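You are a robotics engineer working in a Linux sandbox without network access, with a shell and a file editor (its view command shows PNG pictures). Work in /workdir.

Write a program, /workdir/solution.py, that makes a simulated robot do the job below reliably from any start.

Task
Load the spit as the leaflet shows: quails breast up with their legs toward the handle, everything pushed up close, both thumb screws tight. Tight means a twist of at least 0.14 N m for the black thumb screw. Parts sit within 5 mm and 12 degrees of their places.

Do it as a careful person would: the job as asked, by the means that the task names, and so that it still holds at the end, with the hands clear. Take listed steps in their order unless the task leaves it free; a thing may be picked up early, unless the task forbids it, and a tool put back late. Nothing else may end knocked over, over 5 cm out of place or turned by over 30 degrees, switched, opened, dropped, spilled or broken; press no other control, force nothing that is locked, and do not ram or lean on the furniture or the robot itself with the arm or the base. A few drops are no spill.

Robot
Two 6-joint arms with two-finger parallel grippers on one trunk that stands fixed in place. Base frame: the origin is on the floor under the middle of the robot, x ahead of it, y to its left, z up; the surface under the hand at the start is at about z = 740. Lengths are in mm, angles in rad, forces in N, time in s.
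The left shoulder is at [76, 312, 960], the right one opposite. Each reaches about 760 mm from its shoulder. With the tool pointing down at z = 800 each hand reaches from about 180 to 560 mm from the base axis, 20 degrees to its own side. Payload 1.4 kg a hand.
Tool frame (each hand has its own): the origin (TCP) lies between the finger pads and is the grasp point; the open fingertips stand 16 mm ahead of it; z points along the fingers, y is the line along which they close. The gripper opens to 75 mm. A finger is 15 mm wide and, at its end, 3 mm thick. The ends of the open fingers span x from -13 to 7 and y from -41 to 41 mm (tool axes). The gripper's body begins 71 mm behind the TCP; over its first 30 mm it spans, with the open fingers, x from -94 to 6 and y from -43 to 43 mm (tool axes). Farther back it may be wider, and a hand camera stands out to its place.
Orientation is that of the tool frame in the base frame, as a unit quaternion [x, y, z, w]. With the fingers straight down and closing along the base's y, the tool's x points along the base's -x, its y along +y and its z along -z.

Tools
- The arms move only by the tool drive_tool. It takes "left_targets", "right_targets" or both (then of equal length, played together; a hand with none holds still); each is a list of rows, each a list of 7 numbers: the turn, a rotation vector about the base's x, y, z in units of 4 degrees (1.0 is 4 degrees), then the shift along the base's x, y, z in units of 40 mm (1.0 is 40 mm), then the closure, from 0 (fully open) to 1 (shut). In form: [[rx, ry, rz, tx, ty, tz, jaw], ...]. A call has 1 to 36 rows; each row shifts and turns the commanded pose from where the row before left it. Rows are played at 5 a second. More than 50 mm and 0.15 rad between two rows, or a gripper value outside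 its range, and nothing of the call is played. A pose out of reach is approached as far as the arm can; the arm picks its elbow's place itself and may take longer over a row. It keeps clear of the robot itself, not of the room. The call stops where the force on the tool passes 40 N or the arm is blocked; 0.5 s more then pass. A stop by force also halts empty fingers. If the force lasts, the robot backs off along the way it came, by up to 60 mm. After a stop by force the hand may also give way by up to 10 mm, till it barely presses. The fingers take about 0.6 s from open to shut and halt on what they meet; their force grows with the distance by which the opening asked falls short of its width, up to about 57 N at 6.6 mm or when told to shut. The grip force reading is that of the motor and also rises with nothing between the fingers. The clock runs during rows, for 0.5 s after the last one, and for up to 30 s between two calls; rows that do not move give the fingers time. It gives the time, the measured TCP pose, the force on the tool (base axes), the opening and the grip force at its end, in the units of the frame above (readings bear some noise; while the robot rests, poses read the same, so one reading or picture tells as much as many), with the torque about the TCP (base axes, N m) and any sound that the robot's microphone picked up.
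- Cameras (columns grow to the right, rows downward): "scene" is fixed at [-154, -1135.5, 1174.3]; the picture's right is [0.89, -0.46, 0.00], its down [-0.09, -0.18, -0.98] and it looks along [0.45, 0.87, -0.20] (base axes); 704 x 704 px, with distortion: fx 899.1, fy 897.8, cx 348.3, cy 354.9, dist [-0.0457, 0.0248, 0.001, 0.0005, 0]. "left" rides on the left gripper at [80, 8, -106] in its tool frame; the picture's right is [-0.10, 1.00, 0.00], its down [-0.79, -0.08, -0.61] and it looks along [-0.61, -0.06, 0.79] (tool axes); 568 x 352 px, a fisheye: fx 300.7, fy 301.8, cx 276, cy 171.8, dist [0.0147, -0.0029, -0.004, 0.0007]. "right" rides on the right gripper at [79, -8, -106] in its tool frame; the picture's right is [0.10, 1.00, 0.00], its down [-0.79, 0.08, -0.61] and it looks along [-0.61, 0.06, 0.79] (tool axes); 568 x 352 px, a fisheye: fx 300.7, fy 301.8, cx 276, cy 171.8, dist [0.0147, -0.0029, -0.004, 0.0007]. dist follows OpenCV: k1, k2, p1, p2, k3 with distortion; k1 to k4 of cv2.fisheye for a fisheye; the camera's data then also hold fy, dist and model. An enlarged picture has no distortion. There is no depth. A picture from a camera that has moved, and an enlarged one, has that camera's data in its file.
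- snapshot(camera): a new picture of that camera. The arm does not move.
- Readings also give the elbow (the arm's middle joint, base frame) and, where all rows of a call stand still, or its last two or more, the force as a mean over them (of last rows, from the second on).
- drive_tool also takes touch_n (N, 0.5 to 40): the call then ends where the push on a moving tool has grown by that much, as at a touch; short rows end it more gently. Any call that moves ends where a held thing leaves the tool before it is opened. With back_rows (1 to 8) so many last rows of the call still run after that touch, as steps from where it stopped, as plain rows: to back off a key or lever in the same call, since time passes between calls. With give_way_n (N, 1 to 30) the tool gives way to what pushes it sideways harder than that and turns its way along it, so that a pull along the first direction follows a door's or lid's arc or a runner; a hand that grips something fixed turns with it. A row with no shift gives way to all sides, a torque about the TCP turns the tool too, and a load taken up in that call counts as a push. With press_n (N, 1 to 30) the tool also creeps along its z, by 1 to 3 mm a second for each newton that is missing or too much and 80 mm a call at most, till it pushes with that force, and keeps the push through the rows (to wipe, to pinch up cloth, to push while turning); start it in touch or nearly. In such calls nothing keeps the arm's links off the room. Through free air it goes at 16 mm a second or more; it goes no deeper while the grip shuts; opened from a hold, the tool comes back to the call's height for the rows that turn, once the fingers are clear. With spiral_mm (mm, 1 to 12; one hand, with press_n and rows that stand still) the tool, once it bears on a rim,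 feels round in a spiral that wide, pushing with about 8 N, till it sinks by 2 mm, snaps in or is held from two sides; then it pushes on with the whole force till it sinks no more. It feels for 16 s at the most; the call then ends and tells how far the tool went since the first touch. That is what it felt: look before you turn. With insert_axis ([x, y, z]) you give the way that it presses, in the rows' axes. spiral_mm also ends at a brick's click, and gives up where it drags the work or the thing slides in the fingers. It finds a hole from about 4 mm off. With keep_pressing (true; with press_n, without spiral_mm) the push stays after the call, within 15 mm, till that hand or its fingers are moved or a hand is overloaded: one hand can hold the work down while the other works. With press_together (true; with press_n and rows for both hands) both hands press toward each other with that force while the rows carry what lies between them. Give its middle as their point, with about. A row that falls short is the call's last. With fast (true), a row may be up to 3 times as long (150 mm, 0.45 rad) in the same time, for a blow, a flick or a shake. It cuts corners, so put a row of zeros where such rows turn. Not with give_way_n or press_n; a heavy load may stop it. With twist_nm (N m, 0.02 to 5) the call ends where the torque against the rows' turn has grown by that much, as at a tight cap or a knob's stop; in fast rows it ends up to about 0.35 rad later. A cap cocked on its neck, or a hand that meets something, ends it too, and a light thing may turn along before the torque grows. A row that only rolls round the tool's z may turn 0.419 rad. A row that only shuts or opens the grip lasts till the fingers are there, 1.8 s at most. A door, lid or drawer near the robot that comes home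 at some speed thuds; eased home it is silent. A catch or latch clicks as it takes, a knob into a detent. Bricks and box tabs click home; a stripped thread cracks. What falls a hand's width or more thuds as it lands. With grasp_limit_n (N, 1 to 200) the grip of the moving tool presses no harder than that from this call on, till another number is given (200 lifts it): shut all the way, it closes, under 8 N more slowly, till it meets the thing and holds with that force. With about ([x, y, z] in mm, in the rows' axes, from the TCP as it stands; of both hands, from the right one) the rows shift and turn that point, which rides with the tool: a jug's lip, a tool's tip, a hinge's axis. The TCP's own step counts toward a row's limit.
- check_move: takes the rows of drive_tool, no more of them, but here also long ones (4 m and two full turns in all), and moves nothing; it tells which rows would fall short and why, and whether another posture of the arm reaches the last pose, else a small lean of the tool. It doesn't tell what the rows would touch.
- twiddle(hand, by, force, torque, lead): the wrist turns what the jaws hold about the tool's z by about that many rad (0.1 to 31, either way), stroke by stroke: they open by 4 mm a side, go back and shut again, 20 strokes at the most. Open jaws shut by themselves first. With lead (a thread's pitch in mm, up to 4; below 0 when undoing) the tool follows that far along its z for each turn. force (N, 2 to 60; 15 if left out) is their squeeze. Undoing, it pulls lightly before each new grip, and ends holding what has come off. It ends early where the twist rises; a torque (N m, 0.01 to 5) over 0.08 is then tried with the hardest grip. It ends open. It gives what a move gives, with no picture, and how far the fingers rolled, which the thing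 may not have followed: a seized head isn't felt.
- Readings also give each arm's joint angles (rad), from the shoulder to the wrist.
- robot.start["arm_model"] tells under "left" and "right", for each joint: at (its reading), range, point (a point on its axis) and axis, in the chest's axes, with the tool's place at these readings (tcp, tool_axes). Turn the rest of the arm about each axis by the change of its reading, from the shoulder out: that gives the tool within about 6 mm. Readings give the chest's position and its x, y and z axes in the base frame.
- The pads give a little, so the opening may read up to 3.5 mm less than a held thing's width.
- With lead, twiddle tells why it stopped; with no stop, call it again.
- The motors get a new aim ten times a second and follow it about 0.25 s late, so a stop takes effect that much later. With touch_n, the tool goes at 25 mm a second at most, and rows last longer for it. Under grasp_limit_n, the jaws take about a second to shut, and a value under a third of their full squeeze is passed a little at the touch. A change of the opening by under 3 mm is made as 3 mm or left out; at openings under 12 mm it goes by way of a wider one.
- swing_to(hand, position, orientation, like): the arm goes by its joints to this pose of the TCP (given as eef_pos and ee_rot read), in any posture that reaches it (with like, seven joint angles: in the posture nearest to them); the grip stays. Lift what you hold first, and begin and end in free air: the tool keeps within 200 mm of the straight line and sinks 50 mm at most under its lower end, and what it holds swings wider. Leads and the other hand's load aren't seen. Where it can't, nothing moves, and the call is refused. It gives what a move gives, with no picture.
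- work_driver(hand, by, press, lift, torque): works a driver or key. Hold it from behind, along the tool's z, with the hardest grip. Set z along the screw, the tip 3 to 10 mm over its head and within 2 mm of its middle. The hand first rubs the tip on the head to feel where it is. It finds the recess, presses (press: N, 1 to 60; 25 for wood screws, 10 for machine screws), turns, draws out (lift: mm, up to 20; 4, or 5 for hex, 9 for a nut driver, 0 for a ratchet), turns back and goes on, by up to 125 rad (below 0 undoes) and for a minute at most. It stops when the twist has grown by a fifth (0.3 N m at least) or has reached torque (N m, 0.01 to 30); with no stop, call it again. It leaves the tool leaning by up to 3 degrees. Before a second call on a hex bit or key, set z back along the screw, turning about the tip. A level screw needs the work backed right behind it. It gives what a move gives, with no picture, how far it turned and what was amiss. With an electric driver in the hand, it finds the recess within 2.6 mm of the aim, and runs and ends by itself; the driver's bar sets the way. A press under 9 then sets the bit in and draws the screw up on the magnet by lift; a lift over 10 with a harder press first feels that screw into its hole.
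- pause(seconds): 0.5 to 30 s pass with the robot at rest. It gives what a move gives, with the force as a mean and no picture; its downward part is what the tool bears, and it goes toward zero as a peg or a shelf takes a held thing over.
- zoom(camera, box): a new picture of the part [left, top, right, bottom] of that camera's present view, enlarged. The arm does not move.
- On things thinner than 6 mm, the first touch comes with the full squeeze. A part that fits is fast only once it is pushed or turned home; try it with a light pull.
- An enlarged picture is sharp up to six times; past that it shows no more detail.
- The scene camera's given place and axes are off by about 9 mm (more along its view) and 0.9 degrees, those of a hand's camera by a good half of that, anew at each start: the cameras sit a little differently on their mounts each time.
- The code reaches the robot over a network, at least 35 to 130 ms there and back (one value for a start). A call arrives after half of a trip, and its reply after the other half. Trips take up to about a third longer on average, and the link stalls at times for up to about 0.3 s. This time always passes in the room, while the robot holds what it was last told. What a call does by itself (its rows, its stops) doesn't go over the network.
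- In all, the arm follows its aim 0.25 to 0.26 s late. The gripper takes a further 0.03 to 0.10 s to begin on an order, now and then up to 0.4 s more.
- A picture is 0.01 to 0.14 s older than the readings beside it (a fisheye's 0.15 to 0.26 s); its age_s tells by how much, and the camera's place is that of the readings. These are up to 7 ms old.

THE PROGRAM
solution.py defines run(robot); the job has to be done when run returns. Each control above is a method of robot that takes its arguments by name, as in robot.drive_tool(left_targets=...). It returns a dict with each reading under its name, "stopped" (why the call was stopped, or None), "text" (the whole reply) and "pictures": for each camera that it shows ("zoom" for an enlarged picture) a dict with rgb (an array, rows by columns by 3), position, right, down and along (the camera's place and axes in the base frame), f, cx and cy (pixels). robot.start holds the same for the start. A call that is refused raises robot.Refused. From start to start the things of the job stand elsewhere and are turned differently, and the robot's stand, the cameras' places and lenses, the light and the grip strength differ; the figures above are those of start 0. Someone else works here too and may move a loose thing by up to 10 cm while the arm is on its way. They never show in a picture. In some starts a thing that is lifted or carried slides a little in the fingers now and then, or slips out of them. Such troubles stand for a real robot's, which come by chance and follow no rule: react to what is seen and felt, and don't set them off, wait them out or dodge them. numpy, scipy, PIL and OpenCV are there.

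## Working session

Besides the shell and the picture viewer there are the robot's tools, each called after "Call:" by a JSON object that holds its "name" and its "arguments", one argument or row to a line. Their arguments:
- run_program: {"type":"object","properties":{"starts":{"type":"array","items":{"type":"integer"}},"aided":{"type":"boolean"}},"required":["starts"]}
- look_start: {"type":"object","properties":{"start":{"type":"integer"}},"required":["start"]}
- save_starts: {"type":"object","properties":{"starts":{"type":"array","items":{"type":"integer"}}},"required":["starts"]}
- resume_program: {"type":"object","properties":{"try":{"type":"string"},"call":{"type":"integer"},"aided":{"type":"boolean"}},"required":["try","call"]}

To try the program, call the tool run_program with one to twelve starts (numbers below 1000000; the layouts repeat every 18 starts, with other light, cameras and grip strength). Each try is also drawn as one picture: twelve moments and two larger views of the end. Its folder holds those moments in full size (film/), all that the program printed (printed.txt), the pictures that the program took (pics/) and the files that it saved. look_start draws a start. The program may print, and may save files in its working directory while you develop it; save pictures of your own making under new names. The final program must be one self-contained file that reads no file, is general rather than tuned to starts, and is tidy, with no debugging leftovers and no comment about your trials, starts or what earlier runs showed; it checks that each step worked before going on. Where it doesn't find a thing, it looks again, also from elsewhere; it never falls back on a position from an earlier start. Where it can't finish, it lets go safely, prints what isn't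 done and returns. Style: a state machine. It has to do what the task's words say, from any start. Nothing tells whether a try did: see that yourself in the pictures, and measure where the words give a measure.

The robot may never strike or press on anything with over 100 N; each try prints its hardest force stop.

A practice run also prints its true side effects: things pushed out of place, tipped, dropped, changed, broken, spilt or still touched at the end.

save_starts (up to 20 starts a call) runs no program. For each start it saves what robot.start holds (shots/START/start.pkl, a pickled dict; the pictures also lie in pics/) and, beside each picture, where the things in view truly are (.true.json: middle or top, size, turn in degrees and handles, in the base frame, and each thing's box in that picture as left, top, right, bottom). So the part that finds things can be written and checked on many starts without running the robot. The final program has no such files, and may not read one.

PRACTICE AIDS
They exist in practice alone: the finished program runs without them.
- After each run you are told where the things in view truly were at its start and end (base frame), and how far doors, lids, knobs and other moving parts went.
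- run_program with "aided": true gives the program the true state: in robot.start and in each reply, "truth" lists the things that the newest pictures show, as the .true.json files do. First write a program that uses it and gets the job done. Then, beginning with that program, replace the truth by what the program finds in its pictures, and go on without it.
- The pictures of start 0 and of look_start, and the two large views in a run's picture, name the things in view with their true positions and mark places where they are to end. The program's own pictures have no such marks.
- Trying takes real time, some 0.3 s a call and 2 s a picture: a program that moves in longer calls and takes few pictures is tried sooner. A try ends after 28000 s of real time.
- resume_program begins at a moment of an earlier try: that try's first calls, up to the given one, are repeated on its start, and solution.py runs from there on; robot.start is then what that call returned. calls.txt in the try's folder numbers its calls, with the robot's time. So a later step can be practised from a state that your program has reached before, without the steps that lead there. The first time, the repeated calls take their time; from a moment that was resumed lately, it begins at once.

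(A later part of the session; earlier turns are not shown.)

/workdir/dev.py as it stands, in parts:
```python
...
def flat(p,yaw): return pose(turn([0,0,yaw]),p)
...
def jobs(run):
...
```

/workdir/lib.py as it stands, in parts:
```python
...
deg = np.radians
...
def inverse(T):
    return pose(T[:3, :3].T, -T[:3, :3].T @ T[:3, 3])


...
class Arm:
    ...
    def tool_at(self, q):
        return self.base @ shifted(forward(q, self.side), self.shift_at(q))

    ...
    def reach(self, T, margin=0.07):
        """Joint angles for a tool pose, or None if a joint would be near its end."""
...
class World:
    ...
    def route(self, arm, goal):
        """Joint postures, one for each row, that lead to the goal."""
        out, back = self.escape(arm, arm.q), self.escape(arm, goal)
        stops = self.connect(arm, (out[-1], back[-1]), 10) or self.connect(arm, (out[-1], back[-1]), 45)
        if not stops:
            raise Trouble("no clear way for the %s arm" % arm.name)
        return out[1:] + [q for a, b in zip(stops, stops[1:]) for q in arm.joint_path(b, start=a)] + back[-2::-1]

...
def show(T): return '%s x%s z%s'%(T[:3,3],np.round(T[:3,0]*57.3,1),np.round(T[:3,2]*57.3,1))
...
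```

```bash
cd /workdir && cat src/b_robot.py; cat dev.py
```

```text
# ---------------------------------------------------------------------------
# Cameras
# ---------------------------------------------------------------------------
class View:
    """A picture with the calibrated pose of its camera."""

    def __init__(self, picture, T):
        self.rgb = picture["rgb"]
        self.T = T
        self.focal = np.array([picture["f"], picture.get("fy", picture["f"])], float)
        self.centre = np.array([picture["cx"], picture["cy"]], float)
        self.dist = picture["dist"] if picture.get("model") == "fisheye" else None
        self.size = np.array(self.rgb.shape[1::-1])
        self.blind = np.zeros(self.rgb.shape[:2], bool)
        self.screens = []

    @property
    def eye(self):
        return self.T[:3, 3]

    def scale(self, point):
        """Pixels to a millimetre at a point."""
        return self.focal[0] / norm(point - self.eye)

    def slopes(self, blur):
        """Change of log brightness over one blur width: along columns and rows, for each colour."""
        return self._slopes(2 ** (round(2 * np.log2(blur)) / 2))

    @functools.lru_cache(maxsize=10)
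    def _slopes(self, blur):
        smooth = cv2.GaussianBlur(np.log(self.rgb.astype(np.float32) + 25), (0, 0), blur)
        return np.concatenate([cv2.Sobel(smooth, -1, *way, ksize=1, scale=blur / 2) for way in ((1, 0), (0, 1))], 2)

    def _fisheye(self, angle):
        return 1 + sum(k * angle ** (2 * i + 2) for i, k in enumerate(self.dist))

    def project(self, points):
        local = (np.asarray(points, float) - self.eye) @ self.T[:3, :3]
        if self.dist is None:
            scale = 1 / np.maximum(local[..., 2], 1e-3)
        else:
            radius = np.maximum(norm(local[..., :2]), 1e-9)
            angle = np.minimum(np.arctan2(radius, local[..., 2]), 1.5)
            scale = angle * self._fisheye(angle) / radius
        return local[..., :2] * scale[..., None] * self.focal + self.centre

    def local_rays(self, pixels):
        xy = (np.asarray(pixels, float) - self.centre) / self.focal
        if self.dist is None:
            return unit(np.concatenate([xy, np.ones_like(xy[..., :1])], -1))
        radius = angle = np.maximum(norm(xy), 1e-9)
        for _ in range(5):
            angle = radius / self._fisheye(angle)
        return np.concatenate([xy * (np.sin(angle) / radius)[..., None], np.cos(angle)[..., None]], -1)

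    def cover(self, things, above=0.0, border=1.2):
        """Marks the part of the picture that things take up as blind, but for pieces that are not above a height."""
        mask = self.blind.astype(np.uint8)
        for thing in things:
            for corners in thing.shape.pieces:
                corners = apply(thing.T, corners)
                if ((corners - self.eye) @ self.T[:3, 2]).min() > 10 and corners[:, 2].max() > above:
                    hull = cv2.convexHull(np.clip(self.project(corners), -9000, 9000).astype(np.int32))
                    cv2.fillConvexPoly(mask, hull, 1)
                    cv2.polylines(mask, [hull], True, 1, 1 + int(2 * border * self.scale(thing.place)))
        self.blind = mask > 0

    def shows(self, pixels, border=2):
        """Which pixels lie in the picture and are not hidden by the hand."""
        inside = ((pixels >= border) & (pixels < self.size - 1 - border)).all(-1)
        index = np.where(inside[..., None], np.rint(pixels), 0).astype(int)
        return inside & ~self.blind[index[..., 1], index[..., 0]]


def camera_pose(picture):
    axes = np.array([picture["right"], picture["down"], picture["along"]], float).T
    return pose(Rotation.from_matrix(axes).as_matrix(), picture["position"])


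# ---------------------------------------------------------------------------
# Arms: soft joints with friction and backlash, driven through Cartesian rows
# ---------------------------------------------------------------------------
FRICTION = np.array([[7.2, 8.2, 8.6, 20.2, 16.3, 15.3], [0, 2.4, 1.9, 3.6, 7.5, 0]]) * 1e-3  # rad, and rad for each N m
SAG = np.array([[0, -1.1, -5.5, 0, 0, 0], [0, -0.5, 0.5, 0, -4.2, 0]]) * 1e-3
BACKLASH = deg([0.19, 0.07, 0.0, 0.04, 0.09, 0.08])
STIFFNESS = np.array([75.0, 75.0, 75.0, 10.0, 10.0, 10.0])
GIVE = deg([0.0, 0.07, 0.045, 0.5, 0.55, 0.0])
WORKING_POSTURE = np.array([0.0, 0.3, 1.8, 1.04, np.pi / 2, 0.0])
FULL_OPENING = 75.0


class Arm:
    """One arm. Its poses and joint angles are the true ones, after calibration."""

    def __init__(self, robot, name, side):
        self.robot, self.name, self.side, self.partner = robot, name, side, None
        self.motors = np.delete(robot.start["arm_model"][name]["at"], 2)
        self.command = forward(self.motors, side)
        self.aim = self.motors.copy()
        self.wide_picture = robot.start["pictures"][name]
        self.nominal_mount = inverse(self.command) @ camera_pose(self.wide_picture)
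        self.set_calibration(np.zeros(19))
        self.play = np.zeros(6)
        self.own_lag, self.recent_lag = np.zeros((2, 6)), np.zeros(6)
        self.way, self.taut, self.strain = np.zeros(6), np.zeros(6), np.zeros(6)
        self.opening = self.width = FULL_OPENING
        self.stopped, self.in_step, self.rested, self.calls, self.twist = None, False, False, 0, 0.0
        self.held, self.grasp, self.held_width, self.taken_at = None, None, 0.0, None

    def set_calibration(self, values):
        """Six joint offsets, the camera's mount, the shoulder's turn, the tool's shift and the amount of backlash."""
        self.calibration, self.offsets, self.slack = values, values[:6], 1 + values[18]
        self.mount = self.nominal_mount @ pose(turn(values[6:9]), values[9:12])
        self.base = turned(np.eye(4), values[12:15], shoulder(self.side))
        exact, offset = (forward(WORKING_POSTURE + share * self.offsets, self.side)[:3, 3] for share in (0, 1))
        self.shift = exact - offset + values[15:18]

    def shift_at(self, q):
        """The tool's shift makes up for the joint offsets in the working posture; it fades as the arm stretches."""
        bend = (q[2] - ELBOW_BEND) / 2
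        x, y, z = self.shift
        lengthwise = np.sin(q[1] + bend) * (x * np.cos(q[0]) - y * self.side * np.sin(q[0])) + z * np.cos(q[1] + bend)
        return self.shift * min(1, 36 * np.sin(bend) / max(abs(lengthwise), 1e-6))

    def joints_for(self, motors, play):
        q = motors + self.offsets + play * self.slack
        return q + GIVE * gravity_load(q, self.side)

    def motors_for(self, q):
        return q - self.offsets - GIVE * gravity_load(q - GIVE * gravity_load(q, self.side), self.side)

    def tool_at(self, q):
        return self.base @ shifted(forward(q, self.side), self.shift_at(q))

    @property
    def q(self):
        return self.joints_for(self.motors, self.play)

    @property
    def tool(self):
        return self.tool_at(self.q)

    @property
    def held_pose(self):
        return self.tool @ inverse(self.grasp)

    def reach(self, T, margin=0.07):
        """Joint angles for a tool pose, or None if a joint would be near its end."""
        T, shift = inverse(self.base) @ T, 0.3 * self.shift
        for _ in range(6):
            q = solve_joints(shifted(T, -shift), self.side)
            if q is None:
                return None
            used, shift = shift, self.shift_at(q)
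            if norm(shift - used) < 0.1:
                break
        if q[2] < ELBOW_BEND + 0.22 + 2 * margin:
            return None
        motors = q - self.offsets
        return q if min((motors - JOINT_LOW).min(), (JOINT_HIGH - motors).min()) > margin else None

    # -- readings
    def read(self, reply):
        motors = np.delete(reply[self.name + "_joint angles"], 2)
        self.play = np.clip(self.play - (motors - self.motors), -BACKLASH, BACKLASH)
        self.motors, self.twist = motors, reply[self.name + "_torque"][2]
        self.width, self.stopped, self.rested = reply[self.name + "_width"], reply["stopped"], False

    def rest(self):
        """The joints creep on for a moment after a move, and pictures lag."""
        if not self.rested:
            self.read(self.robot.pause(seconds=0.5))
            self.rested = True

    def lose_aim(self, reason):
        """After a stop the robot aims at where the arm stands; that is known only roughly until the next swing."""
        self.stopped, self.in_step = reason, False
        self.aim, self.taut, self.strain = self.motors.copy(), np.zeros(6), np.zeros(6)
        self.command = forward(self.aim, self.side)

    def regain_aim(self):
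        """Gives the robot an absolute aim, so that its rows count from a known pose again."""
        self.aim, self.taut = np.clip(self.motors, JOINT_LOW + 0.03, JOINT_HIGH - 0.03), np.zeros(6)
        self.command = forward(self.aim, self.side)
        try:
            self.read(self.robot.swing_to(hand=self.name, position=self.command[:3, 3].tolist(),
                                          orientation=Rotation.from_matrix(self.command[:3, :3]).as_quat().tolist(),
                                          like=np.insert(self.aim, 2, 0).tolist()))
            self.in_step, self.calls = True, 0
        except self.robot.Refused:
            pass

    def keep_in_step(self):
        """In free air: regains the aim if it is lost, or if it may have drifted over many calls."""
        if not self.in_step or (self.calls > 35 and not self.held):
            self.regain_aim()

    def snapshot(self):
        self.rest()
        return self._view(self.robot.snapshot(camera=self.name)["pictures"][self.name])

    def zoom(self, point, size):
        """Enlarged picture of about so many mm round a point."""
        self.rest()
        wide = View(self.wide_picture, self.tool @ self.mount)
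        half = np.clip(wide.focal[0] * size / 2 / norm(point - wide.eye), 40, wide.size[1] / 2 - 1)
        middle = np.clip(wide.project(point), half, wide.size - half - 0.01)
        box = [float(v) for v in np.r_[middle - half, middle + half]]
        return self._view(self.robot.zoom(camera=self.name, box=box)["pictures"]["zoom"])

    def _view(self, picture):
        view = View(picture, self.tool @ self.mount)
        view.cover(hand_at(self.tool, self.width))
        return view

    # -- rows
    def lag_at(self, q, way):
        """How far each joint stays behind its aim when it comes to q, going its way (+1 or -1)."""
        load = gravity_load(q, self.side)
        own = np.where(way > 0, *self.own_lag) * np.abs(way)
        return SAG[0] + SAG[1] * load + way * (FRICTION[0] + FRICTION[1] * np.abs(load)) + own

    def aims_along(self, path, load=None):
        """Motor aims that make the joints follow a path in spite of their friction and backlash.

        load is the torque (N m) and force (N) that the tool is to exert by the end of the path."""
        aims = []
        previous = start = self.q
        lead = self.aim - self.strain - self.motors - self.play * self.slack
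        first_strain, self.strain = self.strain, np.zeros(6)
        if load is not None:
            self.strain = jacobian(path[-1], self.side).T @ (load * [1, 1, 1, 1e-3, 1e-3, 1e-3]) / STIFFNESS
        for i, q in enumerate(path):
            moves = np.abs(q - previous) > 0.0011
            self.way = np.where(moves, np.sign(q - previous), self.way)
            self.taut = np.where((self.way == self.taut) & (np.abs(q - start) < 0.15), self.taut, 0)
            lag = self.lag_at(q, self.way) + self.recent_lag * np.exp(-norm(q - start)) - 0.002 * self.way * (self.taut == 0)
            lead = np.where(moves, lag + self.way * BACKLASH * self.slack, lead)
            previous = np.where(moves, q, previous)
            strain = first_strain + (self.strain - first_strain) * (i + 1) / len(path)
            aims.append(self.motors_for(previous) + lead + strain)
        return aims

    def rows_to(self, aims, openings):
        """Rows of drive_tool that lead through the motor aims."""
        rows = []
        for aim, opening in zip(aims, openings):
            aim = np.clip(aim, JOINT_LOW + 0.01, JOINT_HIGH - 0.01)
            aim[2] = max(aim[2], ELBOW_BEND + 0.12)
            size = difference(forward(aim, self.side), self.command)
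            count = int(max(norm(size[:3]) / 0.135, norm(size[3:]) / 45)) + 1
            for share in np.arange(1, count + 1) / count:
                T = forward(self.aim + (aim - self.aim) * share, self.side)
                step = difference(T, self.command)
                closure = float(np.clip(1 - opening / FULL_OPENING, 0, 1))
                rows.append([*map(float, step[:3] / deg(4)), *map(float, step[3:] / 40), closure])
                self.command = T
            self.aim, self.opening = aim, opening
        return rows

    def learn_lag(self, before):
        """Notes how far each joint stays behind its aim after a move in free air."""
        step = self.motors - before
        self.recent_lag *= np.exp(-norm(step))
        surprise = np.clip(self.aim - self.motors - self.lag_at(self.q, self.way) - self.recent_lag, -0.02, 0.02)
        moved = step * self.way > 0.001
        stuck = ~moved & (surprise * self.way > -0.002) & (self.way != 0)
        self.own_lag += 0.08 * surprise * moved * [self.way > 0, self.way < 0]
        self.recent_lag += 0.6 * surprise * moved + (surprise + 0.0005 * self.way) * stuck
        self.own_lag, self.recent_lag = np.clip(self.own_lag, -0.012, 0.012), np.clip(self.recent_lag, -0.022, 0.022)
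        self.taut = np.where(moved | stuck, self.way, self.taut)

    # -- paths
    def joint_path(self, goal, start=None):
        start = self.q if start is None else start
        marks = [forward(start + (goal - start) * s, self.side) for s in np.linspace(0, 1, 5)]
        steps = np.array([difference(b, a) for a, b in zip(marks, marks[1:])])
        rows = max(norm(steps[:, :3]).sum() / 0.12, norm(steps[:, 3:]).sum() / 39, np.abs(goal - start).max() / 0.15)
        return [start + (goal - start) * s for s in eased(rows)]

    def straight_path(self, goal, step=12.0, start=None):
        start = self.tool if start is None else start
        d = difference(goal, start)
        rows = max(norm(d[3:]) / step, norm(d[:3]) * 200 / step)
        path = [self.reach(between(start, goal, s), 0.02) for s in eased(rows)]
        path = list(itertools.dropwhile(lambda q: q is None, path))
        if not path or any(q is None for q in path):
            raise Trouble("a straight move leaves the reach of the %s arm" % self.name)
        return path

    # -- moves
    def follow(self, path, load=None, opening=None, **options):
        opening = self.opening if opening is None else opening
        before = self.motors
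        aims = self.aims_along(path, load)
        drive({self: self.rows_to(aims + aims[-1:], itertools.repeat(opening))}, **options)
        if load is None and not self.stopped:
            self.learn_lag(before)
        if self.held and self.stopped:
            self.read(self.robot.pause(seconds=1.0) | {"stopped": self.stopped})
        if self.held and self.width < 0.6 * self.held_width:
            thing, self.held = self.held, None
            thing.put(self.held_pose)
            raise Missing("the %s has slipped out of the %s hand" % (thing.name, self.name))

    def settle(self, goal, tolerance=1.0, tries=6, loose=()):
        """Works the tool onto a pose, moving as few joints as will do, since each one sticks and slips.

        Along the directions in loose the place matters little. Returns the miss that is left."""
        weights = np.diag([90.0, 90.0, 90.0, 1.0, 1.0, 1.0])
        for direction in loose:
            weights[3:, 3:] -= 0.75 * np.outer(direction, direction)
        for attempt in range(tries + 1):
            miss = weights @ difference(goal, self.tool)
            if norm(miss) < tolerance or attempt == tries:
                return norm(miss)
            q, options = self.q, []
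            effects = weights @ jacobian(q, self.side)
            for chosen in itertools.product((0, 1), repeat=6):
                step = np.linalg.lstsq(effects * chosen, miss, rcond=1e-6)[0]
                step /= max(1, np.abs(step).max() / 0.09, -step[2] / max(q[2] - ELBOW_BEND - 0.22, 1e-3))
                scatter = np.where(np.sign(step) == self.taut, 0.0018, 0.003) + np.maximum(0.004 - np.abs(step), 0)
                options.append((norm(miss - effects @ step) ** 2 + ((effects * chosen * scatter) ** 2).sum(), step))
            self.follow([q + min(options[1:], key=lambda option: option[0])[1]])

    def glide(self, goal, step=12.0, **options):
        self.follow(self.straight_path(goal, step), **options)

    def slide(self, start, direction, distance, limit, step=10.0, free=0.0):
        """Moves the tool along a line from the pose start, pushing with at most limit N. Returns how far it got.

        Up to the distance free nothing is expected in the way."""
        force, stuck = 0.0, False
        done = (self.tool[:3, 3] - start[:3, 3]) @ direction
        while done < distance - 1.2:
            ahead = min(done + (3 if stuck else np.clip(free - done, step, 70 if self.held else 40)), distance)
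            unloaded = ahead <= free and force < 1 and not self.held
            self.follow(self.straight_path(shifted(start, ahead * direction), np.clip((ahead - done) / 3, 5, 20)),
                        load=None if unloaded else np.r_[0, 0, 0, force * direction])
            before, done = done, (self.tool[:3, 3] - start[:3, 3]) @ direction
            stuck = done - before < 0.3 * (ahead - before)
            if not self.in_step:
                self.regain_aim()
                break
            if stuck and force >= limit:
                break
            force = np.clip(force + (0.5 * limit if stuck else 0.15 * (ahead - done)), 0, limit)
        if force > 1:
            self.follow([self.q], load=np.zeros(6))
        return done

    def relax(self):
        """Takes the strain out of the joints, so that the hand stays put when it lets go."""
        self.strain, self.taut = np.zeros(6), np.zeros(6)
        drive({self: self.rows_to([self.motors + self.lag_at(self.q, np.zeros(6))], [self.opening])})

    def glide_toward(self, goal, step=8.0, **options):
        """Moves the tool as far toward a pose as the arm can reach."""
        for share in np.linspace(1, 0.1, 10):
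            if self.reach(between(self.tool, goal, share), 0.03) is not None:
                return self.glide(between(self.tool, goal, share), step, **options)

    def withdraw(self, shift):
        self.glide_toward(shifted(self.tool, shift))

    def set_fingers(self, opening, **options):
        drive({self: self.rows_to([self.aim], [opening])}, **options)


def eased(rows):
    """Shares of a way, one for each row, that start and end gently."""
    count = int(np.ceil(rows)) + (2 if rows > 2 else 0)
    speed = np.minimum(1, np.minimum(np.arange(1, count + 1), np.arange(count, 0, -1) - 0.4) / 2.2)
    return np.cumsum(speed) / speed.sum() if count > 1 else np.ones(1)


def drive(rows_of, **options):
    """Plays rows for one arm or both. A stop of one resets the aim of both."""
    count = max(map(len, rows_of.values()))
    padded = {arm: rows + [[0.0] * 6 + rows[-1][6:]] * (count - len(rows)) for arm, rows in rows_of.items()}
    robot = next(iter(rows_of)).robot
    for first in range(0, count, 36):
        reply = robot.drive_tool(**{arm.name + "_targets": rows[first:first + 36] for arm, rows in padded.items()},
                                 **options)
        for arm in rows_of:
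            arm.read(reply)
            arm.calls += 1
        if reply["stopped"] or any("out of reach" in key for key in reply):
            for either in (arm, arm.partner):
                either.read(reply)
                either.lose_aim(reply["stopped"] or "out of reach")
            break
    return reply

import os; os.environ.setdefault('OMP_NUM_THREADS','1')
from lib import *
import pickle,mont,sys,time
np.set_printoptions(precision=1,suppress=True,linewidth=220)
def V(d):
    v=View.__new__(View); v.__dict__.update(d); v._slopes={}; v.maps={}; return v
def tri(eyes,rays):
    A=np.eye(3)-rays[:,:,None]*rays[:,None,:]
    p=np.linalg.solve(A.sum(0),(A@eyes[...,None]).sum(0))[:,0]
    return p,norm((A@(p-eyes)[...,None])[...,0])
def load(run): return pickle.load(open(f'/workdir/runs/{run}/out.pkl','rb'))
def ip(u): return tuple(int(round(x)) for x in u)
class Fake: pass
def arms_of(D):
    rb=Fake(); rb.start=D['start']; arms=[Arm(rb,'left',1),Arm(rb,'right',-1)]
    for a in arms: a.calibration=D['cal'][a.name]
    return arms
def draw(v,items,scale=1):
    im=cv2.resize(v.rgb[...,::-1],None,fx=scale,fy=scale,interpolation=cv2.INTER_CUBIC)
    for shape,T in items:
        p,u,n=edges_in_view(shape,T,v)
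        for a in u: cv2.circle(im,ip((a+.5)*scale*8-4),8,(0,0,255),-1,cv2.LINE_AA,3)
    return im
def flat(p,yaw): return pose(turn([0,0,yaw]),p)
def yawof(T): return np.degrees(np.arctan2(T[1,0],T[0,0]))
def fit_each(shape,T,vs,spread):
    """fit per view shifts by moving each camera sideways"""
    out=[]
    for v in vs:
        Ti,f=fit(shape,T,[v],[1e-3]*3+[6,6,6],spans=(6,6,4,2.5,1.5,1,.8),view_slack=.01)
        d=Ti[:3,3]-T[:3,3]; ray=unit(T[:3,3]-v.eye); out.append(((d-ray*(d@ray)),d@ray,f))
    return out
def edge_score(shape,T,vs):
    tot=0;n=0
    for v in vs:
        Ti,_=fit(shape,T,[v],[.01]*3+[2,2,2],spans=(1.5,.8,.6),view_slack=.01)
        p,u,nn=edges_in_view(shape,Ti,v); s=v.scale(T[:3,3]); o,c=edge_offsets(v,u,nn,1.0*s)
        tot+=(c*np.exp(-(o/s/.35)**2)).sum(); n+=len(o)
    return tot/n
def tune(make,p,sets,step=.5,rounds=2):
    p=dict(p); sc=lambda p:np.mean([edge_score(make(**p),T,vs) for T,vs in sets]); best=sc(p)
    for r in range(rounds):
        for k in p:
            for s in (step,-step):
                while True:
                    q=dict(p); q[k]+=s; v=sc(q)
                    if v<=best: break
                    p,best=q,v
        print(round(best,3),p,flush=True); step/=2
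    return p

import glob
def fitcase(path):
    D=load_state(path); folder=os.path.dirname(path)
    pics=sorted(glob.glob(folder+'/pics/*.png'),key=lambda f:int(os.path.basename(f).split('_')[0])); pics=[f for f in pics if not os.path.basename(f).startswith('000')]
    calls=[int(l.split()[0]) for l in open(folder+'/calls.txt') if 'zoom' in l or 'snapshot' in l]; m=dict(zip(calls[::-1],pics[::-1]))
    for v in D['views']:
        v.rgb=cv2.imread(m[v.call])[...,::-1].copy(); v.blind=np.unpackbits(v.blind)[:v.rgb.shape[0]*v.rgb.shape[1]].reshape(v.rgb.shape[:2])>0
    return D
def job_at(t):
    f=min(glob.glob('/workdir/state/*.pkl')+glob.glob('/workdir/old/state043/*.pkl'),key=lambda f:abs(float(os.path.basename(f).split('_')[0])-t)); return load_state(f)[1][0]
def jobs(run):
    out={}
    for l in open(f'/workdir/runs/{run}/log.txt'):
        if ' CHECK ' in l:
            w=l.split(); c=int(w[w.index('call')+1]); t=float(w[-1])
            for f in glob.glob('/workdir/state/%.1f_*.pkl'%t):
                k,(j,s)=load_state(f)
                if k==c: out[c]=(j,s)
    return out
```

```bash
cd /workdir && cat > t57.py <<'E'
from dev import *
run='050_start31'
J=jobs(run); j=J[1554][0]; arm=j.arms[0]
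print('after',show(arm.tool),arm.width, show(j.part.T))
for l in open(f'runs/{run}/lag.txt'):
    w=l.split(); c=int(w[0])
    if c==1552: x=np.array(w[5:-2],float).reshape(-1,6); arm.motors=x[1]
arm.held=j.part; arm.width=24
T=flat((400,150,752.3+22),deg(30))@arm.grasp
for q in j.world.route(arm,arm.reach(T)): print(show(arm.tool_at(q)@inverse(arm.grasp)))
for t in j.world.things: print(t.name,t.low,t.high)
E
timeout 100 python3 t57.py; ls runs/050_start31/film
```

```text
after [352.8 486.7 811.5] x[-52.6 -15.2  16.8] z[-15.3  -7.5 -54.7] 0.0 [348.1 484.4 803.8] x[-54.7 -16.8  -2.7] z[-3.1  1.1 57.2]
[333.4 508.9 780.7] x[-48.7 -30.2  -0.4] z[-0.7  0.4 57.3]
[333.4 508.9 789.7] x[-48.7 -30.2  -0.4] z[-0.7  0.4 57.3]
[333.5 508.9 798.7] x[-48.7 -30.2  -0.4] z[-0.7  0.4 57.3]
[336.4 504.5 799.1] x[-50.2 -27.6  -0.9] z[-1.3  0.4 57.3]
[342.1 495.5 799.8] x[-52.8 -22.1  -1.8] z[-2.2  0.6 57.3]
[348.2 485.5 800.7] x[-55.  -15.8  -2.8] z[-3.2  1.  57.2]
[354.2 475.3 801.6] x[-56.4  -9.3  -3.7] z[-4.   1.4 57.1]
[360.  464.8 802.6] x[-57.1  -2.6  -4.6] z[-4.7  1.9 57.1]
[365.7 454.1 803.7] x[-56.9   4.   -5.5] z[-5.3  2.6 57. ]
[371.1 443.  804.8] x[-56.   10.7  -6.2] z[-5.7  3.2 56.9]
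[376.3 431.6 806. ] x[-54.2  17.1  -6.9] z[-6.   3.9 56.9]
[381.3 419.9 807.3] x[-51.8  23.3  -7.4] z[-6.1  4.6 56.8]
[385.9 407.8 808.6] x[-48.6  29.2  -7.9] z[-6.1  5.3 56.7]
[390.3 395.3 810. ] x[-44.8  34.7  -8.3] z[-5.9  5.9 56.7]
[395.1 382.7 811.4] x[-40.4  39.7  -8.5] z[-5.6  6.4 56.7]
[399.5 369.7 812.8] x[-35.4  44.2  -8.7] z[-5.2  6.9 56.6]
[403.5 356.4 814.2] x[-30.   48.   -8.7] z[-4.8  7.3 56.6]
[407.1 342.6 815.8] x[-24.1  51.2  -8.6] z[-4.2  7.5 56.6]
[410.  328.4 817.4] x[-18.   53.7  -8.4] z[-3.6  7.7 56.7]
[412.4 313.8 819.1] x[-11.6  55.5  -8.1] z[-3.   7.7 56.7]
[414.2 298.8 820.8] x[-5.1 56.5 -7.7] z[-2.4  7.6 56.7]
[415.2 283.6 822.6] x[ 1.5 56.8 -7.3] z[-1.7  7.3 56.8]
[415.5 268.1 824.4] x[ 8.1 56.3 -6.7] z[-1.2  6.9 56.9]
[414.9 252.3 826.3] x[14.5 55.1 -6. ] z[-0.6  6.4 56.9]
[413.5 236.4 828.2] x[20.7 53.2 -5.3] z[-0.2  5.7 57. ]
[411.3 220.3 830.1] x[26.7 50.5 -4.5] z[ 0.2  5.  57.1]
[408.1 204.2 832. ] x[32.2 47.2 -3.6] z[ 0.5  4.1 57.2]
[403.9 188.2 833.9] x[37.4 43.3 -2.8] z[ 0.6  3.2 57.2]
[398.9 172.2 835.7] x[42.  38.9 -1.9] z[ 0.5  2.1 57.3]
[392.8 156.4 837.6] x[46.1 34.  -0.9] z[ 0.4  1.1 57.3]
[387.8 145.1 838.9] x[48.7 30.1 -0.3] z[ 0.1  0.3 57.3]
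[385.8 140.9 839.4] x[49.6 28.7 -0. ] z[ 0.  -0.  57.3]
[395.4 146.  809.9] x[49.6 28.7 -0. ] z[ 0.   0.  57.3]
[400.  150.  792.3] x[49.6 28.7  0. ] z[ 0.  -0.  57.3]
[400.  150.  783.3] x[49.6 28.7  0. ] z[ 0.  -0.  57.3]
[400.  150.  774.3] x[49.6 28.7  0. ] z[ 0.  -0.  57.3]
robot [-200. -465.  600.] [ 160.  465. 1400.]
stand [539.1 336.8 735.2] [638.6 462.9 864.8]
rod [ 581.9 -110.1  812. ] [592.6 337.9 824.1]
leaflet [779.1  -7.3 741.3] [ 980.8  417.1 1006.6]
holder [362.1 359.6 738.7] [412.4 469.6 757.5]
tray [ 389.6 -307.5  737.6] [505.   92.6 754.5]
quail [561.  -18.6 798.3] [612.5  75.6 852.7]
quail [563.1 197.1 799.2] [615.1 291.4 853.7]
quail [560.5  88.8 797.6] [612.8 183.2 852.1]
handle [ 572.8 -143.3  806.5] [599.6 -42.8 834.7]
bearing [572.3 313.8 800.2] [604.1 337.7 832.1]
screw [576.9 288.7 830.5] [601.6 313.3 871.7]
screw [314.9 470.6 791.3] [358.4 498.1 816.4]
double fork [573.  149.  806.2] [602.2 234.4 828.6]
double fork [572.9  39.9 807.3] [601.2 124.3 829.4]
end fork [575.4 255.5 806.3] [604.8 313.7 838.8]
end fork [571.9 -39.5 807.8] [600.7  17.7 840.7]
00_0s.png
01_72s.png
02_251s.png
03_503s.png
04_949s.png
05_1301s.png
06_1978s.png
07_2708s.png
08_3328s.png
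09_3886s.png
10_4804s.png
11_5424s.png
```

View /workdir/runs/050_start31/film.png

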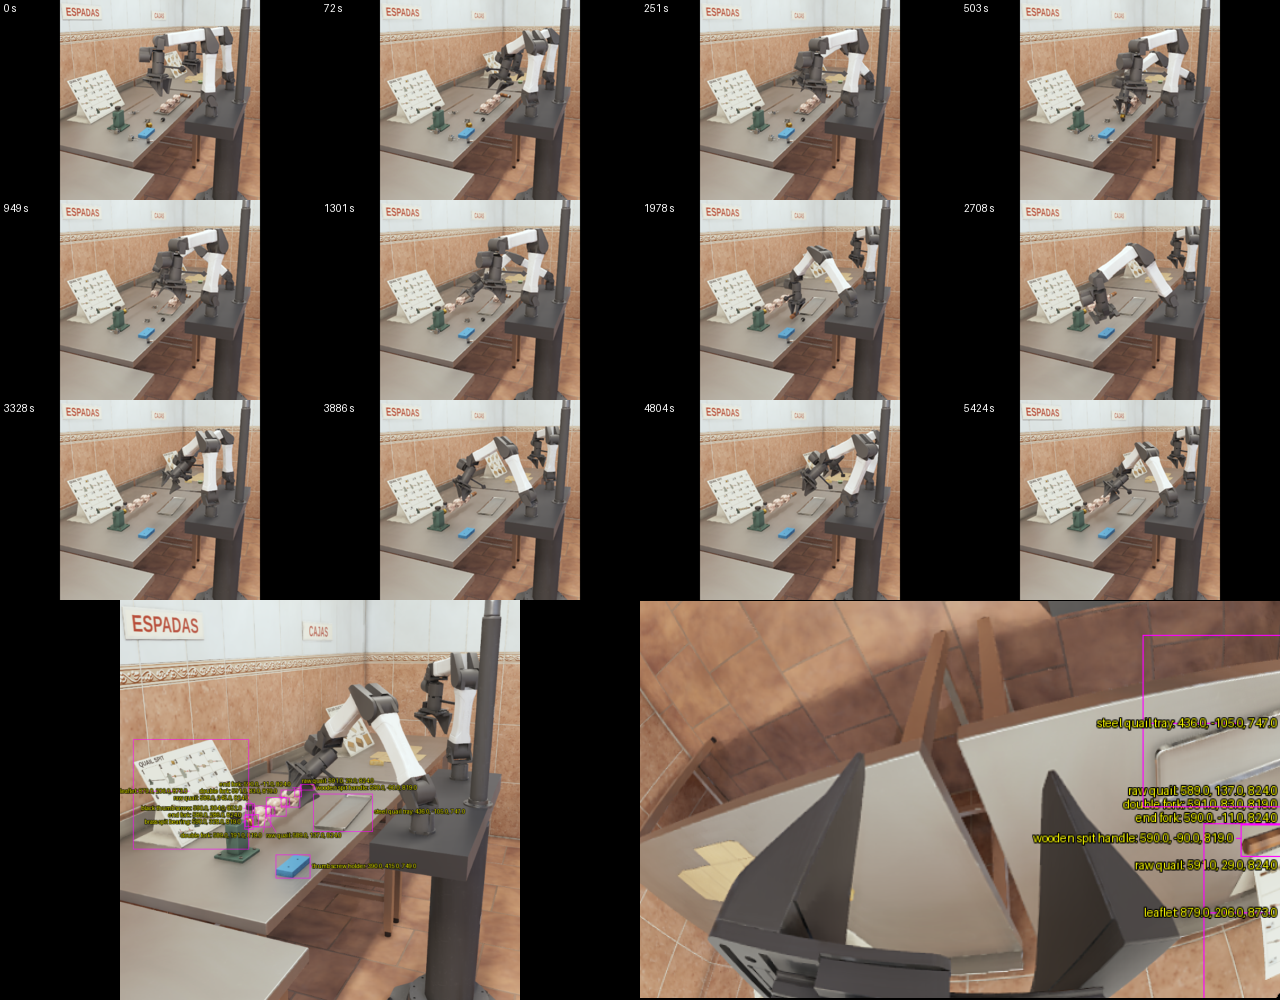

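```bash
cd /workdir && for f in runs/04[3-9]_*/log.txt runs/050_*/log.txt; do grep -n "has slipped" $f | while IFS=: read n rest; do echo "== $f $rest" | cut -c1-170; sed -n "$((n-6)),$((n+14))p" $f | grep "left the tool\|took \|TRUE" | grep -v "not black" | cut -c1-170 | sed 's/r\[[^]]*\] d\[[^]]*\]//' | head -6; done; done 2>/dev/null | tail -150
```

```text
 494   took left end fork 27.5 [-4.1 -0.6 11.4] x[-49.9 -0.0 -28.1] z[28.0 5.3 -49.7]
 496 !! drive_tool {'stopped': 'stopped in row 7 (left hand): the held thing left the tool; the commanded pose is now the measured one'}
 511   observe end fork 0.11 [581.9 479.7 759.4] y-25.1  TRUE [644, 480, 756] y-24 t0
 526   identify 5 [620.0 492.0] 1 0.66 end fork [623.4 487.1 751.7] x[52.1 -23.9 0.4] z[-0.4 0.0 57.3] TRUE [644, 480, 756] y-24 t0
== runs/047_start14/log.txt  260 TROUBLE Missing the end fork has slipped out of the left hand ['fetch', 'transfer', 'put_down', 'go', 'travel', 'followed', 'follow']
 250   observe end fork 0.67 [520.1 470.6 750.9] y142.6  TRUE [505, 480, 756] y143 t0
 254   take end fork 0.77 [515.5 473.9 750.2] y143.1  TRUE [505, 480, 756] y143 t0
 257   took left end fork 21.8 [0.1 4.8 13.3] x[0.0 50.5 -27.0] z[-0.6 -27.0 -50.5]
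 259 !! drive_tool {'stopped': 'stopped in row 5 (left hand): the held thing left the tool; the commanded pose is now the measured one'}
 274   observe end fork 0.25 [496.7 460.4 746.8] y142.3  TRUE [488, 477, 754] y153 t90
 274   fit_at_spot end fork 0.63 [506.5 474.0 754.5] y152.7  TRUE [488, 477, 754] y153 t90
== runs/047_start3/log.txt  322 TROUBLE Missing the bearing has slipped out of the right hand ['mount', 'thread', 'go', 'travel', 'followed', 'follow']
 313   take bearing 0.84 [440.4 150.8 755.2] y109.2  TRUE [445, 154, 755] y109 t0
 316   took right bearing 23.7 [-0.0 16.2 17.6] x[-0.0 45.3 -35.1] z[0.0 -35.1 -45.3]
 319   check_hold bearing 0.84 [436.5 148.3 768.4] y109.2  TRUE [441, 149, 767] y109 t2
 321 !! drive_tool {'stopped': 'stopped in row 8 (right hand): the held thing left the tool; the commanded pose is now the measured one'}
 336   observe bearing 0.06 [463.2 100.3 753.2] y113.1  TRUE [532, 35, 755] y-105 t180
 351   identify 4 [530.0 32.0] 1 0.51 bearing [528.0 34.3 755.0] x[14.2 55.5 -0.3] z[-2.2 0.8 57.3] TRUE [532, 35, 755] y-105 t180
== runs/048_start1/log.txt  299 TROUBLE Missing the end fork has slipped out of the right hand ['mount', 'thread', 'go', 'travel', 'followed', 'follow']
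 288   take end fork 0.77 [329.1 10.2 750.8] y-120.6  TRUE [323, -6, 756] y-121 t0
 293   took right end fork 21.6 [0.0 -11.4 20.5] x[0.0 -52.3 -23.4] z[0.0 23.4 -52.3]
 296   check_hold end fork 0.68 [327.7 4.8 768.5] y-121.4  TRUE [321, -9, 774] y-121 t1
 298 !! drive_tool {'stopped': 'stopped in row 5 (right hand): the held thing left the tool; the commanded pose is now the measured one'}
 313   observe end fork 0.05 [346.3 -17.4 750.1] y-104.0  TRUE [279, 11, 754] y-103 t90
 328   fit_at_spot end fork 0.40 [280.4 26.3 751.5] y-106.7  TRUE [279, 11, 754] y-103 t90
== runs/048_start1/log.txt  670 TROUBLE Missing the quail has slipped out of the right hand ['mount', 'thread', 'go', 'travel', 'followed', 'follow']
 658   take quail 0.72 [340.3 -390.6 767.2] y-90.4  TRUE [340, -388, 771] y-90 t0
 664   took right quail 54.2 [-4.0 0.0 7.0] x[-57.3 0.0 0.0] z[0.0 0.0 -57.3]
 667   check_hold quail 0.68 [335.8 -389.6 784.5] y-89.8  TRUE [337, -387, 790] y-90 t1
 669 !! drive_tool {'stopped': 'stopped in row 8 (right hand): the held thing left the tool; the commanded pose is now the measured one'}
 684   observe quail 0.19 [478.0 -291.6 755.3] y-77.6  TRUE [480, -322, 767] y-91 t106
 684   observe quail 0.24 [483.3 -322.3 758.9] y104.5  TRUE [480, -322, 767] y-91 t106
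== runs/048_start1/log.txt  718 TROUBLE Missing the quail has slipped out of the right hand ['clear', 'transfer', 'put_down', 'go', 'travel', 'followed', 'follow']
 706   observe quail 0.52 [472.0 -322.9 772.5] y-90.7  TRUE [480, -322, 767] y-91 t106
 706   observe quail 0.29 [475.8 -313.5 766.4] y91.1  TRUE [480, -322, 767] y-91 t106
 710   take quail 0.53 [473.3 -320.5 770.5] y-90.7  TRUE [480, -322, 767] y-91 t106
 715   took right quail 48.5 [-3.3 -6.8 4.6] x[-57.0 -6.1 -0.8] z[-6.2 56.5 7.3]
 717 !! drive_tool {'stopped': 'stopped in row 8 (right hand): the held thing left the tool; the commanded pose is now the measured one'}
 732   observe quail 0.16 [469.6 -280.0 765.6] y-86.1  TRUE [477, -311, 767] y-89 t106
== runs/048_start1/log.txt  846 TROUBLE Missing the quail has slipped out of the right hand ['mount', 'thread', 'slide', 'followed', 'follow']
 839   check_hold quail 0.39 [480.4 -260.2 820.7] y-89.0  TRUE [485, -262, 803] y-78 t19
 845 !! drive_tool {'stopped': 'stopped in row 7 (right hand): the held thing left the tool; the commanded pose is now the measured one'}
 857   fit_on_rod quail 0.13 [475.6 -183.0 820.1] y-85.7  TRUE [503, -219, 767] y-77 t0
 863   fit_on_rod quail 0.14 [482.5 -134.0 825.1] y-93.4  TRUE [503, -219, 767] y-77 t0
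 869   fit_on_rod quail 0.09 [487.0 -50.2 817.5] y-92.2  TRUE [358, -4, 767] y121 t106
== runs/048_start12/log.txt  306 TROUBLE Missing the end fork has slipped out of the left hand ['fetch', 'transfer', 'lift', 'withdraw', 'glide_toward', 'glide', 'followe
 293   observe end fork 0.77 [523.3 296.8 748.9] y-137.3  TRUE [513, 284, 756] y-137 t0
 297   take end fork 0.80 [522.7 301.2 750.1] y-136.1  TRUE [513, 284, 756] y-137 t0
 304   took left end fork 27.8 [2.2 -0.2 12.0] x[54.0 0.0 -19.3] z[-19.3 1.7 -53.9]
 305 !! drive_tool {'stopped': 'stopped in row 6 (left hand): the held thing left the tool; the commanded pose is now the measured one'}
 320   observe end fork 0.73 [512.7 294.1 750.2] y-131.1  TRUE [504, 280, 756] y-132 t0
 327   observe end fork 0.76 [513.1 294.0 751.1] y-131.4  TRUE [504, 280, 756] y-132 t0
== runs/048_start13/log.txt  630 TROUBLE Missing the end fork has slipped out of the left hand ['fetch', 'transfer', 'put_down', 'go', 'travel', 'followed', 'follow']
 620   observe end fork 0.66 [438.5 507.9 745.9] y-174.4  TRUE [417, 509, 756] y-174 t0
 624   take end fork 0.77 [434.8 512.4 749.6] y-174.7  TRUE [417, 509, 756] y-174 t0
 627   took left end fork 21.8 [0.1 -2.1 18.0] x[0.1 57.3 0.2] z[-0.6 0.2 -57.3]
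 629 !! drive_tool {'stopped': 'stopped in row 5 (left hand): the held thing left the tool; the commanded pose is now the measured one'}
 644   observe end fork 0.50 [426.5 519.3 743.7] y166.2  TRUE [407, 521, 756] y166 t0
 644   fit_at_spot end fork 0.62 [423.8 516.3 750.6] y164.8  TRUE [407, 521, 756] y166 t0
== runs/048_start14/log.txt 3188 TROUBLE Missing the handle has slipped out of the right hand ['fetch', 'transfer', 'lift', 'withdraw', 'glide_toward', 'glide', 'followed
3181   take handle 0.75 [399.5 -514.8 755.1] y-60.0  TRUE [398, -513, 753] y-60 t0
3186   took right handle 25.9 [2.1 0.1 12.0] x[-57.3 -0.0 0.2] z[-0.2 -0.3 -57.3]
3187 !! drive_tool {'stopped': 'stopped in row 6 (right hand): the held thing left the tool; the commanded pose is now the measured one'}
3202   observe handle 0.73 [396.7 -512.0 755.2] y-57.8  TRUE [397, -511, 753] y-58 t0
3209   observe handle 0.81 [396.3 -512.0 755.1] y-57.6  TRUE [397, -511, 753] y-58 t0
3213   take handle 0.77 [396.9 -512.6 754.8] y-57.8  TRUE [397, -511, 753] y-58 t0
== runs/049_start3/log.txt  289 TROUBLE Missing the double fork has slipped out of the left hand ['clear', 'transfer', 'lift', 'withdraw', 'glide_toward', 'glide', 'follo
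 277   observe double fork 0.74 [634.3 28.6 751.9] y90.5  TRUE [640, 29, 751] y-89 t0
 281   take double fork 0.72 [635.2 33.2 750.9] y92.8  TRUE [640, 29, 751] y-89 t0
 287   took left double fork 13.1 [-0.1 17.7 21.1] x[0.0 44.1 -36.6] z[0.6 -36.6 -44.1]
 288 !! drive_tool {'stopped': 'stopped in row 5 (left hand): the held thing left the tool; the commanded pose is now the measured one'}
 303   observe double fork 0.68 [646.8 35.6 751.2] y88.0  TRUE [651, 36, 751] y-91 t0
 310   observe double fork 0.69 [645.9 34.7 751.3] y88.7  TRUE [651, 36, 751] y-91 t0
== runs/049_start3/log.txt  365 TROUBLE Missing the bearing has slipped out of the right hand ['mount', 'thread', 'go', 'travel', 'followed', 'follow']
 353   take bearing 0.80 [439.9 149.5 753.4] y107.2  TRUE [445, 154, 755] y109 t0
 359   took right bearing 23.8 [-0.0 16.2 17.6] x[-0.0 45.3 -35.1] z[0.0 -35.1 -45.3]
 362   check_hold bearing 0.84 [437.9 144.1 768.4] y108.0  TRUE [442, 145, 768] y108 t2
 364 !! drive_tool {'stopped': 'stopped in row 4 (right hand): the held thing left the tool; the commanded pose is now the measured one'}
 379   observe bearing 0.11 [437.5 133.8 756.5] y124.2  TRUE [449, 107, 752] y36 t90
 394   identify 5 [440.0 106.0] 1 0.68 bearing [444.7 105.7 753.3] x[1.0 -0.1 -57.3] z[6.0 -57.0 0.2] TRUE [449, 107, 752] y36 t90
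== runs/049_start4/log.txt 1377 TROUBLE Missing the end fork has slipped out of the left hand ['fetch', 'transfer', 'put_down', 'go', 'travel', 'followed', 'follow']
1366   take end fork 0.52 [586.1 412.5 752.6] y-109.9  TRUE [586, 396, 756] y-109 t0
1373   took left end fork 27.7 [5.9 1.0 10.6] x[44.8 0.0 -35.7] z[-35.4 -7.1 -44.5]
1376 !! drive_tool {'stopped': 'stopped in row 13 (left hand): the held thing left the tool; the commanded pose is now the measured one'}
1391   observe end fork 0.16 [328.9 -27.9 748.3] y54.1  TRUE [344, 10, 754] y122 t90
1391   fit_at_spot end fork 0.36 [350.1 -3.4 757.2] y121.5  TRUE [344, 10, 754] y122 t90
1391   fit_at_spot end fork 0.71 [353.0 -1.5 754.3] y121.8  TRUE [344, 10, 754] y122 t90
== runs/049_start7/log.txt  933 TROUBLE Missing the end fork has slipped out of the left hand ['fetch', 'transfer', 'put_down', 'go', 'travel', 'followed', 'follow']
 921   observe end fork 0.56 [448.3 369.6 752.1] y-149.2  TRUE [437, 362, 756] y-148 t0
 925   take end fork 0.79 [448.7 372.2 751.2] y-148.6  TRUE [437, 362, 756] y-148 t0
 930   took left end fork 21.8 [-0.0 -2.3 18.0] x[0.0 57.3 1.1] z[0.1 1.1 -57.3]
 932 !! drive_tool {'stopped': 'stopped in row 6 (left hand): the held thing left the tool; the commanded pose is now the measured one'}
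 947   observe end fork 0.04 [461.7 343.8 756.3] y-152.6  TRUE [470, 402, 768] y7 t90
 962   identify 5 [462.0 398.0] 1 0.60 end fork [460.7 402.0 751.1] x[0.1 0.1 57.3] z[56.9 6.8 -0.1] TRUE [470, 402, 768] y7 t90
== runs/050_start28/log.txt  424 TROUBLE Missing the quail has slipped out of the right hand ['mount', 'thread', 'go', 'travel', 'followed', 'follow']
 415   last_look quail 0.62 [370.5 -384.8 767.5] y-90.0  TRUE [376, -386, 771] y-89 t0
 418   took right quail 53.9 [-4.0 0.0 7.0] x[-57.3 0.0 0.0] z[0.0 0.0 -57.3]
 421   check_hold quail 0.66 [368.9 -386.9 782.9] y-89.2  TRUE [374, -385, 789] y-89 t1
 423 !! drive_tool {'stopped': 'stopped in row 5 (right hand): the held thing left the tool; the commanded pose is now the measured one'}
 438   observe quail 0.20 [403.9 -359.4 758.1] y-83.9  TRUE [373, -373, 771] y-81 t0
 438   observe quail 0.22 [391.0 -364.7 746.6] y71.7  TRUE [373, -373, 771] y-81 t0
== runs/050_start31/log.txt  357 TROUBLE Missing the end fork has slipped out of the left hand ['fetch', 'transfer', 'lift', 'withdraw', 'glide_toward', 'glide', 'followe
 347   last_look end fork 0.83 [434.3 511.1 750.5] y-173.9  TRUE [417, 509, 756] y-174 t0
 355   took left end fork 21.7 [-0.1 -2.2 18.0] x[0.1 57.3 0.6] z[0.3 0.6 -57.3]
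 356 !! drive_tool {'stopped': 'stopped in row 6 (left hand): the held thing left the tool; the commanded pose is now the measured one'}
 371   observe end fork 0.79 [430.1 509.3 750.1] y-175.3  TRUE [414, 508, 756] y-176 t0
 378   observe end fork 0.84 [428.7 507.9 749.3] y-175.9  TRUE [414, 508, 756] y-176 t0
 382   last_look end fork 0.75 [430.4 510.6 750.5] y-175.3  TRUE [414, 508, 756] y-176 t0
== runs/050_start31/log.txt 1554 TROUBLE Missing the screw has slipped out of the left hand ['fetch', 'transfer', 'put_down', 'go', 'travel', 'followed', 'follow']
1542   observe screw 0.57 [331.1 511.9 753.1] y-147.8  TRUE [322, 503, 753] y-58 t90
1546   last_look screw 0.83 [334.1 510.0 752.8] y-148.1  TRUE [322, 503, 753] y-58 t90
1551   took left screw 23.9 [-5.1 -0.1 8.3] x[53.9 -0.4 19.5] z[19.5 0.9 -53.9]
1553 !! drive_tool {'stopped': 'stopped in row 6 (left hand): the held thing left the tool; the commanded pose is now the measured one', 'heard': 'thud, thud, thud'}
1568   observe screw 0.07 [341.8 487.8 754.5] y-177.4  TRUE [590, 304, 852] y-146 t0
1583   fit_at_spot screw 0.38 [400.3 362.8 752.5] y96.3  TRUE [590, 304, 852] y-146 t0
== runs/050_start35/log.txt  605 TROUBLE Missing the quail has slipped out of the right hand ['mount', 'thread', 'go', 'travel', 'followed', 'follow']
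 593   last_look quail 0.66 [433.5 -316.8 766.4] y-88.6  TRUE [438, -319, 771] y-89 t0
 599   took right quail 52.8 [-4.0 -0.6 6.9] x[-57.3 0.0 0.0] z[0.0 11.4 -56.2]
 602   check_hold quail 0.64 [431.7 -318.6 781.2] y-95.1  TRUE [434, -318, 789] y-95 t0
 604 !! drive_tool {'stopped': 'stopped in row 6 (right hand): the held thing left the tool; the commanded pose is now the measured one'}
 619   observe quail 0.19 [508.2 -313.5 766.7] y-99.0  TRUE [439, -326, 771] y-104 t0
 619   observe quail 0.27 [465.0 -330.7 750.4] y-87.7  TRUE [439, -326, 771] y-104 t0
== runs/050_start45/log.txt 1175 TROUBLE Missing the quail has slipped out of the right hand ['mount', 'thread', 'go', 'travel', 'followed', 'follow']
1166   last_look quail 0.67 [355.2 -497.7 768.1] y-88.4  TRUE [358, -496, 771] y-88 t0
1169   took right quail 54.1 [-4.0 0.0 7.0] x[-57.3 0.0 0.0] z[0.0 0.0 -57.3]
1172   check_hold quail 0.69 [354.4 -498.4 781.5] y-88.6  TRUE [358, -496, 789] y-88 t1
1174 !! drive_tool {'stopped': 'stopped in row 11 (right hand): the held thing left the tool; the commanded pose is now the measured one'}
1189   observe quail 0.20 [532.3 -360.9 760.7] y-92.2  TRUE [533, -342, 767] y-100 t0
1189   fit_at_spot quail 0.75 [529.2 -343.2 762.8] y-100.1  TRUE [533, -342, 767] y-100 t0
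== runs/050_start45/log.txt 1341 TROUBLE Missing the end fork has slipped out of the right hand ['mount', 'thread', 'go', 'travel', 'followed', 'follow']
1330   last_look end fork 0.76 [399.7 -134.8 751.1] y93.9  TRUE [402, -118, 756] y92 t0
1335   took right end fork 21.5 [-0.0 11.4 20.5] x[-0.0 52.3 -23.4] z[0.0 -23.4 -52.3]
1338   check_hold end fork 0.69 [392.1 -138.7 769.3] y93.9  TRUE [394, -122, 773] y94 t2
1340 !! drive_tool {'stopped': 'stopped in row 8 (right hand): the held thing left the tool; the commanded pose is now the measured one'}
1355   observe end fork 0.10 [464.5 -240.8 757.4] y106.9  TRUE [452, -150, 754] y110 t90
1370   fit_at_spot end fork 0.37 [309.6 -225.6 748.1] y-92.4  TRUE [452, -150, 754] y110 t90
== runs/050_start45/log.txt 1400 TROUBLE Missing the end fork has slipped out of the right hand ['clear', 'transfer', 'put_down', 'go', 'travel', 'followed', 'follow']
1386   observe end fork 0.74 [449.2 -167.7 752.5] y109.9  TRUE [452, -150, 754] y110 t90
1390   last_look end fork 0.82 [450.0 -167.6 754.1] y109.6  TRUE [452, -150, 754] y110 t90
1397   took right end fork 21.5 [-0.2 23.9 -13.6] x[0.0 -28.1 -50.0] z[2.7 -49.9 28.0]
1399 !! drive_tool {'stopped': 'stopped in row 4 (right hand): the held thing left the tool; the commanded pose is now the measured one'}
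1414   observe end fork 0.26 [428.7 -159.8 753.1] y112.1  TRUE [426, -129, 754] y116 t90
1414   fit_at_spot end fork 0.73 [425.6 -146.4 755.0] y116.0  TRUE [426, -129, 754] y116 t90
== runs/050_start45/log.txt 1434 TROUBLE Missing the end fork has slipped out of the right hand ['clear', 'transfer', 'put_down', 'go', 'travel', 'followed', 'follow']
1421   observe end fork 0.82 [424.3 -147.0 755.4] y116.5  TRUE [426, -129, 754] y116 t90
1425   last_look end fork 0.79 [425.1 -146.8 755.1] y114.2  TRUE [426, -129, 754] y116 t90
1431   took right end fork 21.3 [0.1 25.7 -14.6] x[0.0 -28.1 -50.0] z[-0.4 -50.0 28.1]
1433 !! drive_tool {'stopped': 'stopped in row 15 (right hand): the held thing left the tool; the commanded pose is now the measured one'}
1449   observe end fork 0.05 [430.8 30.6 756.9] y-170.6  TRUE [420, -62, 756] y-171 t0
1464   identify 3 [582.0 70.0] 1 0.31 end fork [580.2 90.7 763.0] x[-1.5 -57.3 -0.1] z[-0.0 -0.1 57.3] TRUE [541, 88, 824] y-90 t0
```

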